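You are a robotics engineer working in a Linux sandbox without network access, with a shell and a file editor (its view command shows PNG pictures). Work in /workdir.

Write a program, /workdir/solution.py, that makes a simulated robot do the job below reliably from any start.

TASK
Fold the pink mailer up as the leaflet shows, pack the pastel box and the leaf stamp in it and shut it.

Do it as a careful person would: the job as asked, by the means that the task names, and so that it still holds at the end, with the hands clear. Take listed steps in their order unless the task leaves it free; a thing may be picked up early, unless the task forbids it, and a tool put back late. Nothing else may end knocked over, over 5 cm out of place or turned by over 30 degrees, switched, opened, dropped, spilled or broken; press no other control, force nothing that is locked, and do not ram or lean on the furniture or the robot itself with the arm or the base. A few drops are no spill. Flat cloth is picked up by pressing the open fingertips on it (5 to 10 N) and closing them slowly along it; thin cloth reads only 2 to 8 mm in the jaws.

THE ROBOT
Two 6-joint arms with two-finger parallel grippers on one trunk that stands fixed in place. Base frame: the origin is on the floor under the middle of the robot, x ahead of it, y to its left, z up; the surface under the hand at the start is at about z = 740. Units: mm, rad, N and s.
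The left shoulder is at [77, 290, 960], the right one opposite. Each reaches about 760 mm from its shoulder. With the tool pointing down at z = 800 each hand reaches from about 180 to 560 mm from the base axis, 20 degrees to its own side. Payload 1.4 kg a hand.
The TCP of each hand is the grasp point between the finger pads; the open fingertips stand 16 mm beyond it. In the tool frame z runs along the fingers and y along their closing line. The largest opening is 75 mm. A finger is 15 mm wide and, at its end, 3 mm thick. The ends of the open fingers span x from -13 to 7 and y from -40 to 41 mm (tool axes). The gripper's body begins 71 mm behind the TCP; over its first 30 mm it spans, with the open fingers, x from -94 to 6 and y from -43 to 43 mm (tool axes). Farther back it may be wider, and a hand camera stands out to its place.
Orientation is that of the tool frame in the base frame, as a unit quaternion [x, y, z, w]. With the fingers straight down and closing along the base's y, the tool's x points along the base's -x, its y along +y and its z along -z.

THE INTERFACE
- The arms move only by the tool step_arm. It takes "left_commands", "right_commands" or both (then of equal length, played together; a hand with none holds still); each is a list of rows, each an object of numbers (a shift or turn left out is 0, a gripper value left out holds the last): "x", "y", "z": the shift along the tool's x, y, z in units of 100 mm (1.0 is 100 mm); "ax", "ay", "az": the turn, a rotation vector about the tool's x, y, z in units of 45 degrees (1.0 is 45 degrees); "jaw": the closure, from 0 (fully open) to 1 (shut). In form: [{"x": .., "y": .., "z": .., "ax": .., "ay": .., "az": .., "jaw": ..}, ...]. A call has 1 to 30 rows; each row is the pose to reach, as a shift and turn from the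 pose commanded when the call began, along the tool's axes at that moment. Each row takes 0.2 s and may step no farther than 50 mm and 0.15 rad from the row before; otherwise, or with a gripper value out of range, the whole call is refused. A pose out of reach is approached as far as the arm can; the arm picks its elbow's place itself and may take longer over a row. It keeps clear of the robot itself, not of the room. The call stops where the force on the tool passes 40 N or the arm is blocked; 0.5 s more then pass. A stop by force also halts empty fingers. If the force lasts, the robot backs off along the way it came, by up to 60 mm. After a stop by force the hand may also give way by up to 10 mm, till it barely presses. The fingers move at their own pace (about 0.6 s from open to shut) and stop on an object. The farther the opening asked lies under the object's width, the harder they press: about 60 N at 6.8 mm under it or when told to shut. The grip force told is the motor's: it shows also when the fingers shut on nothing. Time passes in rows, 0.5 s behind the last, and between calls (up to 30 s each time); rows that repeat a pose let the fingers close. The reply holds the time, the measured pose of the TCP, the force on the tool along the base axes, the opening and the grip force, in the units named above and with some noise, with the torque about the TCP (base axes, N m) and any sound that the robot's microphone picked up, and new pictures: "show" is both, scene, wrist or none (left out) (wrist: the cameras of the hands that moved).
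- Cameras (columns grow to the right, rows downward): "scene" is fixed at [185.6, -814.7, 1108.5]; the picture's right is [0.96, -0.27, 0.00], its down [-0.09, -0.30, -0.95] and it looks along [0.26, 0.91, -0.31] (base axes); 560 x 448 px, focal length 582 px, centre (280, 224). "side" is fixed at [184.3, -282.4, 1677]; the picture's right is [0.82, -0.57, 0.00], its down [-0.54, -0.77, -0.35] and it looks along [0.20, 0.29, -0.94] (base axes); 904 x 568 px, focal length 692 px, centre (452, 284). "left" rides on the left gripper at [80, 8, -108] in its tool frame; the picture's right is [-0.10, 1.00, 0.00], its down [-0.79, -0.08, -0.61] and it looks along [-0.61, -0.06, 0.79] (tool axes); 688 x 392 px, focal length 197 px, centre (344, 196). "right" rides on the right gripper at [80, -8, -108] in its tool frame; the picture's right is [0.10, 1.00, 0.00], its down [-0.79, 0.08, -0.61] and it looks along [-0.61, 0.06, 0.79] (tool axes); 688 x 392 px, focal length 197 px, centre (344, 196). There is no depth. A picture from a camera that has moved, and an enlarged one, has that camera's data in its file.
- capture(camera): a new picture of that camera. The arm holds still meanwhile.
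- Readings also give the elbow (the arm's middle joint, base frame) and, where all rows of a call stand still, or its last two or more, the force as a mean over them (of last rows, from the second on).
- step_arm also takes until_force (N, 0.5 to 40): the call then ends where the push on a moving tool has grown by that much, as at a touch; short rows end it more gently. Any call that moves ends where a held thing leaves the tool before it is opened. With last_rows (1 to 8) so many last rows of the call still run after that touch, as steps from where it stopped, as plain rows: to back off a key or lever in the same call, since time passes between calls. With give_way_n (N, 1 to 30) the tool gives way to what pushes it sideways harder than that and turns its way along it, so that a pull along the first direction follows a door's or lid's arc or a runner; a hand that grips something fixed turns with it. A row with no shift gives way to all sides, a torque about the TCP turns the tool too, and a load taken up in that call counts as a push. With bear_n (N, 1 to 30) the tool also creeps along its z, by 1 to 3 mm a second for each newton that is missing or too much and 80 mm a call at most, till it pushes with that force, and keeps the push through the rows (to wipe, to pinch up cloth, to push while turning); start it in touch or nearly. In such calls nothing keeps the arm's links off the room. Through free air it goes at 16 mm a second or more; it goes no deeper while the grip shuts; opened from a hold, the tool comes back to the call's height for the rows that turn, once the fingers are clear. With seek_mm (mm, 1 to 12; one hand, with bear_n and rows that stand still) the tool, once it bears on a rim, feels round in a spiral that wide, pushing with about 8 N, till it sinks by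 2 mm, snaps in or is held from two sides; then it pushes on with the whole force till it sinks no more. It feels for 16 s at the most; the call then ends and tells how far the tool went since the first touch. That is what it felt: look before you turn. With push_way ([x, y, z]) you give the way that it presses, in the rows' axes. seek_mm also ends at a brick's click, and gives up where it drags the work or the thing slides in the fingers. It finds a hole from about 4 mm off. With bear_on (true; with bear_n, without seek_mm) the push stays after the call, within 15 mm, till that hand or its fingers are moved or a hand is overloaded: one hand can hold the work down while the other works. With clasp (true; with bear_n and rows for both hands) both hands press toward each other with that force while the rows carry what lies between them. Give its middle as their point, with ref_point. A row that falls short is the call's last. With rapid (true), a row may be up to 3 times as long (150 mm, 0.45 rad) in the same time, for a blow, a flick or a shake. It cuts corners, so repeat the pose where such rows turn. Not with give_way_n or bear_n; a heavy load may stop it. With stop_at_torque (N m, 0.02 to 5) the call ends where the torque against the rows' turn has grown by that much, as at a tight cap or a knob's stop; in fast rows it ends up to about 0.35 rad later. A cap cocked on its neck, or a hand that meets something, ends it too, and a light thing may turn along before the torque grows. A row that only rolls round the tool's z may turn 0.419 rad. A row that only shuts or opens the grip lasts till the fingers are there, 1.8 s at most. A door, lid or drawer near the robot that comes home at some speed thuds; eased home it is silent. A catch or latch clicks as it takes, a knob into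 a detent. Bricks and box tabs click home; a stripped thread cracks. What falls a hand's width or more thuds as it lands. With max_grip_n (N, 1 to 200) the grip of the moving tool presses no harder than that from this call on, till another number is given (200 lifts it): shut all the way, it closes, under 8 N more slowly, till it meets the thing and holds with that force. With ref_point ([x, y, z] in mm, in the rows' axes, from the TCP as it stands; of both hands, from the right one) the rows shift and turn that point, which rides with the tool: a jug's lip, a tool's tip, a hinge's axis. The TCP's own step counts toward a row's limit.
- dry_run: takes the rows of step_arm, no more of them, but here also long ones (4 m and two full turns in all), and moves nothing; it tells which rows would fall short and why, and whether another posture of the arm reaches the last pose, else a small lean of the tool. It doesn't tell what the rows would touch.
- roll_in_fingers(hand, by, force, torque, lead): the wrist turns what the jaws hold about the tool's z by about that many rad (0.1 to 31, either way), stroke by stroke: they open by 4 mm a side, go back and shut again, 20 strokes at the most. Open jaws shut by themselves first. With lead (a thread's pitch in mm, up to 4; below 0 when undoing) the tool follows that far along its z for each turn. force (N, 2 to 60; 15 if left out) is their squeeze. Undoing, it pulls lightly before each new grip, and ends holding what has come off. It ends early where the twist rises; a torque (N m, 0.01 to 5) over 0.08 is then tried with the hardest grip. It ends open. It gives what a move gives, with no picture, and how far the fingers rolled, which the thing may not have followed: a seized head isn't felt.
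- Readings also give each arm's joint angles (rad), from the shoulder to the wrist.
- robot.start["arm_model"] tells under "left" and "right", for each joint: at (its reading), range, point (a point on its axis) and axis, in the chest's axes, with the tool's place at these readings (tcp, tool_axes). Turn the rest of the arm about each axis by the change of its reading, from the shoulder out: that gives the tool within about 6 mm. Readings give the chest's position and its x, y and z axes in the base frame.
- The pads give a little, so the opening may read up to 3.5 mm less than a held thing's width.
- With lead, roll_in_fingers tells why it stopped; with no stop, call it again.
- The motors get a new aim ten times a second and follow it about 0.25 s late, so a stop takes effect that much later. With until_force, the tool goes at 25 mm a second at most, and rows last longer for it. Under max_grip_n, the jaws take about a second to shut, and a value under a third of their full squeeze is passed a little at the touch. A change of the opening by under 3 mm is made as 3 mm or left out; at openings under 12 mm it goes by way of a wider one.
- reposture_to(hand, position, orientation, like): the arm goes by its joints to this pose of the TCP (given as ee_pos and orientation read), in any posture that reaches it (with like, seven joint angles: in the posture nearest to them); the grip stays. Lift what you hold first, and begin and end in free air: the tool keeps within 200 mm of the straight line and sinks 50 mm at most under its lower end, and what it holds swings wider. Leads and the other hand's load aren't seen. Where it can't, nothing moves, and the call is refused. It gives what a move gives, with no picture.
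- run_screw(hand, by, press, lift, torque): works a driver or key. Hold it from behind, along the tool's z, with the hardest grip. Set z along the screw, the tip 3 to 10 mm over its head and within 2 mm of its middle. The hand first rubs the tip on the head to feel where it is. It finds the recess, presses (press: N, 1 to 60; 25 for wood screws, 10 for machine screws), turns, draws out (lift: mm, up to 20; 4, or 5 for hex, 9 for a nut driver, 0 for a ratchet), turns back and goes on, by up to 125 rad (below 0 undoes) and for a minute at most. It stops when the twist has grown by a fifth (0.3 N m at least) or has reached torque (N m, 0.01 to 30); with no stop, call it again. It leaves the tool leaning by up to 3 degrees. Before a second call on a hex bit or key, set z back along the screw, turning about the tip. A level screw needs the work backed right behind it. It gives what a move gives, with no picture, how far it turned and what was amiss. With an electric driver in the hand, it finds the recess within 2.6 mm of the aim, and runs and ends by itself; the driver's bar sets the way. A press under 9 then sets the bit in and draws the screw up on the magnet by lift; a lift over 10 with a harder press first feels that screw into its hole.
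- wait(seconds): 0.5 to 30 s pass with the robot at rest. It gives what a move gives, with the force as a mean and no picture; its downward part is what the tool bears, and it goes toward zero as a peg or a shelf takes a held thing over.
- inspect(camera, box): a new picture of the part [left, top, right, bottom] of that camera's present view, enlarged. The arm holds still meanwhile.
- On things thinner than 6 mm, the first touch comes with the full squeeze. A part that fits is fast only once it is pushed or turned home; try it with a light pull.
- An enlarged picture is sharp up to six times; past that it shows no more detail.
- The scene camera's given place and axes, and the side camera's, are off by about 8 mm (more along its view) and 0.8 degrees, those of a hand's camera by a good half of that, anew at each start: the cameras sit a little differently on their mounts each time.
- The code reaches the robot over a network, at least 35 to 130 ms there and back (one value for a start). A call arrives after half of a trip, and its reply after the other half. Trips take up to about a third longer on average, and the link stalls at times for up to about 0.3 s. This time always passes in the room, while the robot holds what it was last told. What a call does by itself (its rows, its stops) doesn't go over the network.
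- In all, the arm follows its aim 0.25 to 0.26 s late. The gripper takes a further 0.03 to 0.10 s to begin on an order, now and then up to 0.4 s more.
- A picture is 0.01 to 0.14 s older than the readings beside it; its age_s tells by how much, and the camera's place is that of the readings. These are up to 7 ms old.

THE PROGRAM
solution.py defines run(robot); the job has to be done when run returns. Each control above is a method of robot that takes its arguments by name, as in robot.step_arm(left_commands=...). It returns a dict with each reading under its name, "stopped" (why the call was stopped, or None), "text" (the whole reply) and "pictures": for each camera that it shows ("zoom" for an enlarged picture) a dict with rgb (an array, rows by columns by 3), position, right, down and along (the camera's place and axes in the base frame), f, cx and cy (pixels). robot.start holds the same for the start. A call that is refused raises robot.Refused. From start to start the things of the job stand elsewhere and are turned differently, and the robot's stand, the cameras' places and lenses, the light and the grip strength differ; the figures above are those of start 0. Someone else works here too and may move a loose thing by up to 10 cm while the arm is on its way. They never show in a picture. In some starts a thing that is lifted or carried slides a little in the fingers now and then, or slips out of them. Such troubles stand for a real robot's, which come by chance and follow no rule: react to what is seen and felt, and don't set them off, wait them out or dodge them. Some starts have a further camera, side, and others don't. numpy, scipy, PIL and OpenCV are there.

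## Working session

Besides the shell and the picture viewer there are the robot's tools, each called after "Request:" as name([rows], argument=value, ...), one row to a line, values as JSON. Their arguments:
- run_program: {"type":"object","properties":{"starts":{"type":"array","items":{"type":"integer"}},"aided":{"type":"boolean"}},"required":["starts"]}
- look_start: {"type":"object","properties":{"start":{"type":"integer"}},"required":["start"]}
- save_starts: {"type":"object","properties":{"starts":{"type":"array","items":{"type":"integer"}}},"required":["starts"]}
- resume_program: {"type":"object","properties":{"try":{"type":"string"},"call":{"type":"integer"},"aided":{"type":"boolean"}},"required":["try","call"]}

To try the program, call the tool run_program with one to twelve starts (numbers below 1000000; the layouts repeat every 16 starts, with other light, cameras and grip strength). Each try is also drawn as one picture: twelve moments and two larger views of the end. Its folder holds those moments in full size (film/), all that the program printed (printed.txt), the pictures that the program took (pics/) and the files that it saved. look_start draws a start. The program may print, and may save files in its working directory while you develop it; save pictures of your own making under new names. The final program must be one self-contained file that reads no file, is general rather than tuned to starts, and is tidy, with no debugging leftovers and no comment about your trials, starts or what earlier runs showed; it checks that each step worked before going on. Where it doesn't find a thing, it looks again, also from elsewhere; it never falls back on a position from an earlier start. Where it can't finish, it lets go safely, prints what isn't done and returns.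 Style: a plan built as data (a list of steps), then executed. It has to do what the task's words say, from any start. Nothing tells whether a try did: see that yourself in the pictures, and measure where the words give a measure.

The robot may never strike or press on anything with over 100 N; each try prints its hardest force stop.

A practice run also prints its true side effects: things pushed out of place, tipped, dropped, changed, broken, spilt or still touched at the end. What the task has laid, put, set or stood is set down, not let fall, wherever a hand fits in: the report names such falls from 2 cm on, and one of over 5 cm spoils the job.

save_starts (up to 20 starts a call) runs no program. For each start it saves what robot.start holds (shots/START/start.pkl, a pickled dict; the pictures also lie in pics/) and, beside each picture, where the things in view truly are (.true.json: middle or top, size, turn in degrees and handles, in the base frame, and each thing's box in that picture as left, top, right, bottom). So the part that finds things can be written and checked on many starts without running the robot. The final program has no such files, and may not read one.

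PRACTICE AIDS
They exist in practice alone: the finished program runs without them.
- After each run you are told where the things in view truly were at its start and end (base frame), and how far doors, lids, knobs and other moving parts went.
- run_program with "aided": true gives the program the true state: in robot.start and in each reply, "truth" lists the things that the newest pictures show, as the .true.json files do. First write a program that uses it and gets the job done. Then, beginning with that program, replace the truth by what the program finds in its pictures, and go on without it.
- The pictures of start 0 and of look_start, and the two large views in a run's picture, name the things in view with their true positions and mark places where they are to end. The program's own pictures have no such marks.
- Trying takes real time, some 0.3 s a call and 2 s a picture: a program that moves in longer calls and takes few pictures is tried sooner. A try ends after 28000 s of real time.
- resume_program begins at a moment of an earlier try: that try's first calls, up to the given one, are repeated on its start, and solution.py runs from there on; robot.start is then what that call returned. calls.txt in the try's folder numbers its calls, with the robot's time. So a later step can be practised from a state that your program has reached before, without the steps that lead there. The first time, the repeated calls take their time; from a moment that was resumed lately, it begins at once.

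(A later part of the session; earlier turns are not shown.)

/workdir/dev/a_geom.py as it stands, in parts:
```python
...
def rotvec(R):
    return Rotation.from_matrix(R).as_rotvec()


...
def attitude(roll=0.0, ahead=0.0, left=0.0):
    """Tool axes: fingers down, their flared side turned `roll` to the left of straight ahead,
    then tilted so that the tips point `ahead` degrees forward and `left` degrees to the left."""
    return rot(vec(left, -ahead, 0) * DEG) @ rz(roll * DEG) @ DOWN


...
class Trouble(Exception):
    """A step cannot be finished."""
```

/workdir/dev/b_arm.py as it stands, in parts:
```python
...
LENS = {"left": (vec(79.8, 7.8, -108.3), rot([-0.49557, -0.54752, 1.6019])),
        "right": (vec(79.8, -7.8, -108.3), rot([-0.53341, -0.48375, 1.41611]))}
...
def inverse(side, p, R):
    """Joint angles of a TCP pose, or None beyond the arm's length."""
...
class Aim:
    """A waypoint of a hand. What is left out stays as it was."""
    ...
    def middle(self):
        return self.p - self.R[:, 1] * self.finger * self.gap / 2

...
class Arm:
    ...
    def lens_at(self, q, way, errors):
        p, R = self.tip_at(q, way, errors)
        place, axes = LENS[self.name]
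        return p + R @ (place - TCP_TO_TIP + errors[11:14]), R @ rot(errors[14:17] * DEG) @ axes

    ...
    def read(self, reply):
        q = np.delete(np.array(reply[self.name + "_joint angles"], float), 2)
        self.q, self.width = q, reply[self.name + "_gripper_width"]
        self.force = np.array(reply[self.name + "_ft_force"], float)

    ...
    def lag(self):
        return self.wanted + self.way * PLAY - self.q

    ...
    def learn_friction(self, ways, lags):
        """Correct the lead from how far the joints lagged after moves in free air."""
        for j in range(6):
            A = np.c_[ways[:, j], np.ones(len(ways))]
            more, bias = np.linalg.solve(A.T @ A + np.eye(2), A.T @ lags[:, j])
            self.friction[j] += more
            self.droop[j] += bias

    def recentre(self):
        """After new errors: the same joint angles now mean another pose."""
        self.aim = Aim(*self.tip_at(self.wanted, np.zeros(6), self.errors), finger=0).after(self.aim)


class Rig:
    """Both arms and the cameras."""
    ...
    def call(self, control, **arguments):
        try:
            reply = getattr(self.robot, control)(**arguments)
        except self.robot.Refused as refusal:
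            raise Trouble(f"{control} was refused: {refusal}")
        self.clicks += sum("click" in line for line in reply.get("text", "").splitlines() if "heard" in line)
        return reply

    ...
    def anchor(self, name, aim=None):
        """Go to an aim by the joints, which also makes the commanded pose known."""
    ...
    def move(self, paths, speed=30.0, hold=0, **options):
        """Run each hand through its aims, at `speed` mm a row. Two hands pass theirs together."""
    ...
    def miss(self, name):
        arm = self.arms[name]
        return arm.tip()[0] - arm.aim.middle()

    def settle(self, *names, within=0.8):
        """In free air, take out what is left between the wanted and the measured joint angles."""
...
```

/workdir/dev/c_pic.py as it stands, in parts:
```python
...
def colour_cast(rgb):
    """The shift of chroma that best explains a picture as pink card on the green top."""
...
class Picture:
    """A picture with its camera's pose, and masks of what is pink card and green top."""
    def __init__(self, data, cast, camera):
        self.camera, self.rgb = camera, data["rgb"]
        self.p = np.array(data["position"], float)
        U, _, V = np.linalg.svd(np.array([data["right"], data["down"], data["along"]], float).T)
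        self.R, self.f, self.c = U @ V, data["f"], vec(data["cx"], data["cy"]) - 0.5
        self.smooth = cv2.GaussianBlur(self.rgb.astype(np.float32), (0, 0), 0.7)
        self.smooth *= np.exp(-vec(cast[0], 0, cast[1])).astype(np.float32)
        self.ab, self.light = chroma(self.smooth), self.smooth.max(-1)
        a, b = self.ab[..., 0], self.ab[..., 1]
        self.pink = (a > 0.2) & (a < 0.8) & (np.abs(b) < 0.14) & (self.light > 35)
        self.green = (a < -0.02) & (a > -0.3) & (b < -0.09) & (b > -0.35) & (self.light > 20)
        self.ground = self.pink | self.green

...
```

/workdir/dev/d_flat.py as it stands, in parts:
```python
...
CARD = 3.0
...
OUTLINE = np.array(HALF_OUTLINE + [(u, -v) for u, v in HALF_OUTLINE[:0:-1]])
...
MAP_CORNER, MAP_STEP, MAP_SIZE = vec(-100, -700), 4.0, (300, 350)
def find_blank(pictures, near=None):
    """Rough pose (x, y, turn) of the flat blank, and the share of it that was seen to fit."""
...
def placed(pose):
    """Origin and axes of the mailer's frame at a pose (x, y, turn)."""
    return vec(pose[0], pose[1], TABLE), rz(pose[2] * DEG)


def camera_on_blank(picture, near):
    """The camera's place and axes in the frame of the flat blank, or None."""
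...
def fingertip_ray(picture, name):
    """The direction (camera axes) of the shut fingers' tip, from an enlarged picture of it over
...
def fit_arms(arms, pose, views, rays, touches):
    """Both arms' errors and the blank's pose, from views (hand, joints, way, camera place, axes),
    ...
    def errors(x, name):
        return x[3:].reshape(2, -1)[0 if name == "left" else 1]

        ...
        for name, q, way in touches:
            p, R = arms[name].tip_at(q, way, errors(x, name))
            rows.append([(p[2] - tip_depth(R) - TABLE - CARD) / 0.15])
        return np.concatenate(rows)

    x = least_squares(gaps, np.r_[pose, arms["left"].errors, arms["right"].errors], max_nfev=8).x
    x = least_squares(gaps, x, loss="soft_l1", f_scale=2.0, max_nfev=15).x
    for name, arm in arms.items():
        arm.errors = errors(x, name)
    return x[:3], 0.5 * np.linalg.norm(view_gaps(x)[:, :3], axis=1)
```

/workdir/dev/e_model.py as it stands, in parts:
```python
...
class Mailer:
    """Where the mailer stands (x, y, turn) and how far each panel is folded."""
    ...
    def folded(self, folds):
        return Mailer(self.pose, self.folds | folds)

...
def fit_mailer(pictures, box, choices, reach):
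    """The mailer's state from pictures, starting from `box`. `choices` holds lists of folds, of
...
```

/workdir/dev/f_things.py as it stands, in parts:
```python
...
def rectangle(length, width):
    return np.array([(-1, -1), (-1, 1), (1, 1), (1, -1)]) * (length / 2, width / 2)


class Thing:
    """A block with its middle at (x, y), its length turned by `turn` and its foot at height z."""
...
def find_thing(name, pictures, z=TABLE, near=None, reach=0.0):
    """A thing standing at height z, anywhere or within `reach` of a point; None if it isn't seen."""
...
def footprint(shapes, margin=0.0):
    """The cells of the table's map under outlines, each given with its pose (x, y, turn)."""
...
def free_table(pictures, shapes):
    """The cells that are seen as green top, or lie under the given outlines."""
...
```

```bash
cd /workdir && cat > dev/h_job.py <<'EOF'
# ----------------------------------------------------------------------------------------------
# The job's state, and looking
# ----------------------------------------------------------------------------------------------
class Job:
    """The robot, and what it has seen and heard of its work so far."""

    def __init__(self, robot):
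        self.rig = Rig(robot)
        self.arms = self.rig.arms
        self.casts = {name: colour_cast(data["rgb"]) for name, data in robot.start["pictures"].items()}
        self.scene = None       # the scene camera's true place and axes
        self.box = None
        self.table = None       # map of the free table top
        self.things = {}
        self.reached = set()    # what is known to be done without being visible at every look
        self.way_back = {}      # by hand: how to put down what it carries

    def go(self, name, *aims, **options):
        return self.rig.move({name: list(aims)}, **options)

    def picture(self, camera):
        """A new picture, with the camera's calibrated pose."""
        picture = Picture(self.rig.call("capture", camera=camera)["pictures"][camera], self.casts[camera], camera)
        if camera in self.arms:
            arm, (place, axes) = self.arms[camera], LENS[camera]
            arm.q = inverse(arm.side, picture.p - picture.R @ axes.T @ place, picture.R @ axes.T)
            picture.joints = arm.q, arm.way.copy()
            picture.p, picture.R = arm.lens_at(*picture.joints, arm.errors)
        elif self.scene:
            picture.p, picture.R = self.scene
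        return picture

    def let_go(self, name):
        """End a hand's push and its squeeze."""
        arm = self.arms[name]
        if arm.aim.shut:
            self.go(name, Aim(push=ZERO, finger=0), Aim(gap=min(arm.width + 22, 75), shut=False),
                    hold=2, speed=10, max_grip_n=200)
        elif arm.aim.push.any():
            self.go(name, Aim(push=ZERO, finger=0), speed=10)

    def park(self, *names, shift=ZERO):
        """Draw the hands out along their fingers and bring them to where they see the mailer.
        One that holds it down goes last."""
        x, y = (340, 0) if self.box is None else np.clip(self.box.pose[:2], (340, -60), (475, 60))
        for name in sorted(names or SIDE, key=lambda n: np.linalg.norm(self.arms[n].aim.push)):
            s, arm = SIDE[name], self.arms[name]
            place, R = vec(x - 15, y + s * 200, TABLE + 130) + shift * (1, s, 1), attitude(0, 20, -s * 25)
            if np.linalg.norm(arm.aim.p - place) < 20 and np.allclose(arm.aim.R, R, atol=0.05):
                continue
            self.let_go(name)
            p, back = arm.aim.middle(), -arm.aim.R[:, 2]
            clear = p + back * np.clip((TABLE + 100 - p[2]) / max(back[2], 0.3), 0, 140)
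            self.go(name, Aim(clear, finger=0), Aim(place + (clear - place) * (0, 0, 0.5)), Aim(place, R, 0.0))

    def recover(self):
        """After a step was cut short: take up the arms where they are and put down what they carry."""
        for name in SIDE:
            self.rig.anchor(name)
        while self.way_back:
            name, path = self.way_back.popitem()
            self.go(name, *path, speed=15)

    def look(self, expected=None, choices=()):
        """Find how the mailer stands and is folded now, if need be from other places."""
        for reach, shift in ((25, ZERO), (120, ZERO), (120, vec(-30, 40, 70)), (160, vec(20, -30, 130))):
            self.park(shift=shift)
            pictures = [self.picture(camera) for camera in (*SIDE, *["scene"] * bool(self.scene))]
            box = fit_mailer(pictures, self.box.folded(expected or {}), choices, reach)
            if box:
                self.box = box
                return
        raise Trouble("the mailer is not to be made out")


# ----------------------------------------------------------------------------------------------
# Calibration
# ----------------------------------------------------------------------------------------------
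# Looks at the flat blank for the left hand (mirrored for the right one):
# fingertips ahead of, beside and above the blank's middle; roll, tilt ahead, tilt inwards.
SURVEY = [(60, 90, 150, 0, 0, 0), (20, 30, 110, -45, 20, 10), (-10, -10, 130, -90, 5, 25),
          (-20, 60, 70, -100, -10, 5), (30, 20, 120, -125, 15, 10), (90, 30, 80, -20, 25, 30),
          (100, 90, 140, 35, 15, 10), (60, 130, 70, 10, -10, 20), (0, 70, 190, -60, 0, 30)]


def stand_aside(job, *names):
    job.rig.move({n: Aim(vec(300, SIDE[n] * 330, 980), attitude(-SIDE[n] * 30, 15), 0.0, ZERO, 0, False)
                  for n in names}, speed=40)


def survey(job, name, pose):
    """A hand's pictures of the blank from many sides. Learns the joints' friction on the way."""
    arm, s, pictures, lags = job.arms[name], SIDE[name], [], []
    for ahead, beside, above, roll, forth, inwards in SURVEY:
        R = attitude(s * roll, forth, -s * inwards)
        p = vec(max(pose[0] + ahead, 300), s * max(s * pose[1] + beside, -90), TABLE + above)
        while arm.room(p, R) < 0.08:
            p += 0.1 * (vec(330, s * 170, p[2]) - p)
            R = R @ rot(0.05 * rotvec(R.T @ attitude(-s * 40, 10, -s * 10)))
        job.go(name, Aim(p, R), speed=40)
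        pictures.append(job.picture(name))
        lags.append((arm.way.copy(), arm.lag()))
    arm.learn_friction(*map(np.array, zip(*lags)))
    stand_aside(job, name)
    return pictures


def touch_blank(job, name, box):
    """Where the hand's camera sees its fingertips, and a picture taken as they rest on the card."""
    arm, s = job.arms[name], SIDE[name]
    R = attitude(-s * 45, 8, -s * 8)
    spot = max((box.at(u, s * v, 0) for u in (-25, 0, 25, 80) for v in (0, 40, 110)),
               key=lambda p: min(arm.room(p, R), 0.3, (p[0] - 220) / 200) - 0.001 * np.linalg.norm(p - box.origin))
    job.go(name, Aim(spot + 90 * UP, R), Aim(spot + 25 * UP))
    data = job.rig.call("inspect", camera=name, box=[290, 150, 400, 215])["pictures"]["zoom"]
    ray = fingertip_ray(Picture(data, job.casts[name], name), name)
    job.go(name, Aim(spot - 9 * UP), speed=6)
    picture = job.picture(name)
    job.go(name, Aim(spot + 90 * UP))
    stand_aside(job, name)
    return ray, picture


def calibrate(job):
    """Learn where the hands and the cameras truly are, from the known outline of the flat blank."""
    job.scene = job.box = None
    for name in SIDE:
        job.rig.anchor(name)
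    stand_aside(job, *SIDE)
    pose, share = find_blank([job.picture(camera) for camera in (*SIDE, "scene")])
    if share < 0.2:
        raise Trouble("no flat mailer is in sight")

    def views_of(pictures):
        seen = [(p, camera_on_blank(p, pose)) for p in pictures]
        return [(p.camera, *p.joints, *view) for p, view in seen if view]

    pictures = [p for name in SIDE for p in survey(job, name, pose)]
    views = views_of(pictures)
    if min(sum(view[0] == name for view in views) for name in SIDE) < 5:
        raise Trouble("too few clear views of the flat mailer")
    pose = fit_arms(job.arms, pose, views, {}, [])[0]
    touched = {name: touch_blank(job, name, Mailer(pose)) for name in SIDE}
    pose, misfit = fit_arms(job.arms, pose, views + views_of([p for _, p in touched.values()]),
                            {name: ray for name, (ray, _) in touched.items() if ray is not None},
                            [(name, *p.joints) for name, (_, p) in touched.items()])
    scene = camera_on_blank(job.picture("scene"), pose)
    job.box = Mailer(pose)
    job.look()
    if np.percentile(misfit, 85) > 2.5 or np.abs(job.box.pose - pose).max() > 4:
        raise Trouble("the views of the flat mailer disagree")
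    origin, axes = placed(pose)
    job.scene = scene and (origin + axes @ scene[0], axes @ scene[1])
    for p in pictures:
        p.p, p.R = job.arms[p.camera].lens_at(*p.joints, job.arms[p.camera].errors)
    job.things = {name: find_thing(name, pictures[::2]) for name in SIZES}
    job.table = free_table(pictures, [(OUTLINE, pose)] + [(t.outline, t.pose) for t in job.things.values() if t])
    job.reached.add("calibrated")


EOF
python3 - <<'EOF'
import re
p='/workdir/dev/d_flat.py'; s=open(p).read()
s=s.replace('''        arm.errors = errors(x, name)
''','''        arm.correct(errors(x, name))
''')
open(p,'w').write(s)
p='/workdir/dev/b_arm.py'; s=open(p).read()
s=s.replace('''    def recentre(self):
        """After new errors: the same joint angles now mean another pose."""
''','''    def correct(self, errors):
        """Take on new errors: the same joint angles now mean another pose."""
        self.errors = errors
''')
open(p,'w').write(s)
p='/workdir/dev/c_pic.py'; s=open(p).read()
s=s.replace('''        self.camera, self.rgb = camera, data["rgb"]
''','''        self.camera, self.rgb, self.joints = camera, data["rgb"], None
''')
open(p,'w').write(s)
EOF
cat > dev/i_carry.py <<'EOF'
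# ----------------------------------------------------------------------------------------------
# Making room, and packing
# ----------------------------------------------------------------------------------------------
STRIPS_ROOM = rectangle(110, 610)       # the hands come down to the table here to lift the side strips


def workplace(job, flat):
    """Where the mailer should stand: square before the robot, between the table's edge and what
    stands behind it. A flat blank needs more room both ways."""
    x, y = (MAP_CORNER[k] + MAP_STEP * np.arange(MAP_SIZE[k]) for k in (0, 1))
    free = x[job.table[:, np.abs(y) < 90].mean(1) > 0.9]
    near, far = free.min(), free[np.argmax(np.r_[np.diff(free) > 3 * MAP_STEP, True])]
    return vec(max(min(395, far - (282 if flat else 225)), near + (126 if flat else 72)), 0, 0)


def room_needed(job):
    """The cells that the mailer and the hands that fold it will pass over."""
    stops = [job.box.pose] + [workplace(job, flat) for flat in (True, False) if job.box.folds["front"] < 45]
    poses = stops[:1] + [a + t * (b - a) for a, b in zip(stops, stops[1:]) for t in np.linspace(0, 1, 8)]
    return footprint([(OUTLINE, pose) for pose in poses] + [(STRIPS_ROOM, stops[-1])], 10)


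def grip_axes(turn, tilt):
    """Tool axes that close across a thing's width, with the flared side tilted up."""
    return attitude(turn) @ ry(-tilt * DEG)


def grip_point(thing):
    return thing.foot + (thing.height - 9) * UP


def best_grip(job, thing, goal):
    """The hand, and its axes at the thing and at its goal, that leave the joints the most room."""
    def ease(name, a, b, tilt):
        arm = job.arms[name]
        room = min(arm.room(grip_point(t) + rise * UP, grip_axes(turn, tilt))
                   for t, turn in ((thing, a), (goal, b)) for rise in (0, 80))
        return min(room, 0.3) - 0.003 * abs(tilt - 10) - 0.0003 * abs(a - b) + 0.0005 * SIDE[name] * thing.pose[1]

    def turns(name, t):
        return [a for a in (t.pose[2] % 180 + k * 180 for k in (-1, 0)) if -150 < a * SIDE[name] < 75]
    name, a, b, tilt = max(((name, a, b, tilt) for name in SIDE for a in turns(name, thing)
                            for b in turns(name, goal) for tilt in (2, 10, 18, 26)), key=lambda grip: ease(*grip))
    return name, grip_axes(a, tilt), grip_axes(b, tilt)


def search_for(job, what):
    """Look for a thing all over the table."""
    for shift in (vec(-10, 90, 110), vec(-10, -60, 130), vec(60, 170, 70)):
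        job.park(shift=shift)
        thing = find_thing(what, [job.picture(camera) for camera in (*SIDE, *["scene"] * bool(job.scene))])
        if thing:
            job.park()
            return thing
    raise Trouble(f"the {what} is not in sight")


def hover_over(job, what, goal_for):
    """Bring a hand over a thing and see just where it lies. Gives the thing, its goal and the grip."""
    for _ in range(4):
        last = job.things[what] or search_for(job, what)
        name, R, _ = best_grip(job, last, goal_for(last))
        job.go(name, Aim(grip_point(last) + 110 * UP, R, 75), Aim(grip_point(last) + 60 * UP))
        thing = job.things[what] = find_thing(what, [job.picture(name)], near=last.foot, reach=110)
        if thing and np.linalg.norm(thing.foot - last.foot) < 20:
            goal = goal_for(thing)
            grip = best_grip(job, thing, goal)
            if grip[0] == name and np.linalg.norm(rotvec(R.T @ grip[1])) < 0.6:
                return thing, goal, grip
        job.park(name)
    raise Trouble(f"the {what} is not to be made out")


def carry(job, thing, goal, grip, via=()):
    """Take a thing up, carry it low through the given points for its foot, and set it down."""
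    name, R_from, R_to = grip
    arm, start, end = job.arms[name], grip_point(thing), grip_point(goal)
    job.go(name, Aim(start + 25 * UP, R_from))
    job.rig.settle(name)
    job.go(name, Aim(start), speed=8)
    if job.rig.miss(name)[2] > 5:
        raise Trouble(f"a finger came down on the {thing.name}")
    job.go(name, Aim(gap=thing.width, shut=True), hold=6, max_grip_n=18)
    path = [Aim(start + 10 * UP, R_from)] + [Aim(p + start - thing.foot, R_to) for p in via] + [Aim(end + 10 * UP, R_to)]
    for k, aim in enumerate(path):
        if abs(arm.width - thing.width) > 6:
            job.way_back.clear()
            raise Trouble(f"the {thing.name} is not in the fingers")
        job.way_back[name] = path[:k][::-1] + [Aim(start, R_from)]
        job.go(name, aim, speed=15)
    job.rig.settle(name)
    job.go(name, Aim(end, push=-2 * UP), speed=4, hold=1)
    job.way_back.clear()
    job.go(name, Aim(gap=thing.width + 7, shut=False), Aim(), Aim(push=ZERO), Aim(end + 30 * UP),
           speed=10, max_grip_n=200)
    job.things[thing.name] = goal


def parking_place(job, thing):
    """The nearest free and handy place outside the room that the folding needs."""
    others = [(t.outline, t.pose) for t in job.things.values() if t and t.name != thing.name]
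    taken = room_needed(job) | footprint(others, 20) | ~job.table
    places = []
    for turn, size in ((0, (thing.length + 24, 95)), (90, (95, thing.length + 24))):
        blocked = cv2.dilate(np.uint8(taken), np.ones(np.int32(np.divide(size, MAP_STEP)) // 2 * 2 + 1))
        for p in (MAP_CORNER + MAP_STEP * np.argwhere(blocked == 0)):
            stretch = np.linalg.norm(np.abs(p) - (60, 300))
            if p[0] > 270 and p[1] * thing.pose[1] > 0 and stretch < 520:
                places.append((np.linalg.norm(p - thing.pose[:2]) + 4 * max(stretch - 440, 0) + 0.2 * turn, *p, turn))
    if not places:
        raise Trouble(f"there is no place for the {thing.name} to wait")
    return Thing(thing.name, min(places)[1:])


def in_the_way(job, thing):
    return (room_needed(job) & footprint([(thing.outline, thing.pose)])).any()


def make_room(job):
    """See where the things to be packed lie, and move those that are in the way of the folding."""
    def goal_for(thing):
        return parking_place(job, thing) if in_the_way(job, thing) else thing
    for what in SIZES:
        for _ in range(3):
            thing, goal, grip = hover_over(job, what, goal_for)
            if goal is thing:
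                break
            carry(job, thing, goal, grip)
        job.park()


def has_room(job):
    return all(thing and not in_the_way(job, thing) for thing in job.things.values())


def pack(job, what):
    """Set a thing down in the middle of the mailer, on what is in there already."""
    b = job.box
    z = TABLE + CARD + sum(SIZES[name][2] for name in SIZES if name in job.reached)
    thing, goal, grip = hover_over(job, what, lambda _: Thing(what, b.pose + (0, 0, 90), z))
    name, s = grip[0], SIDE[grip[0]]
    carry(job, thing, goal, grip, [b.at(-5, s * 175, 10), b.at(-5, s * 170, 76), b.at(-2, 0, 76)])
    job.go(name, Aim(b.at(0, 0, 90)), Aim(b.at(-12, s * 20, 110), gap=75), speed=20)
    job.things[what] = find_thing(what, [job.picture(name)], z, b.origin, 25)
    if job.things[what]:
        job.reached.add(what)


EOF
```

```text
(no output)
```

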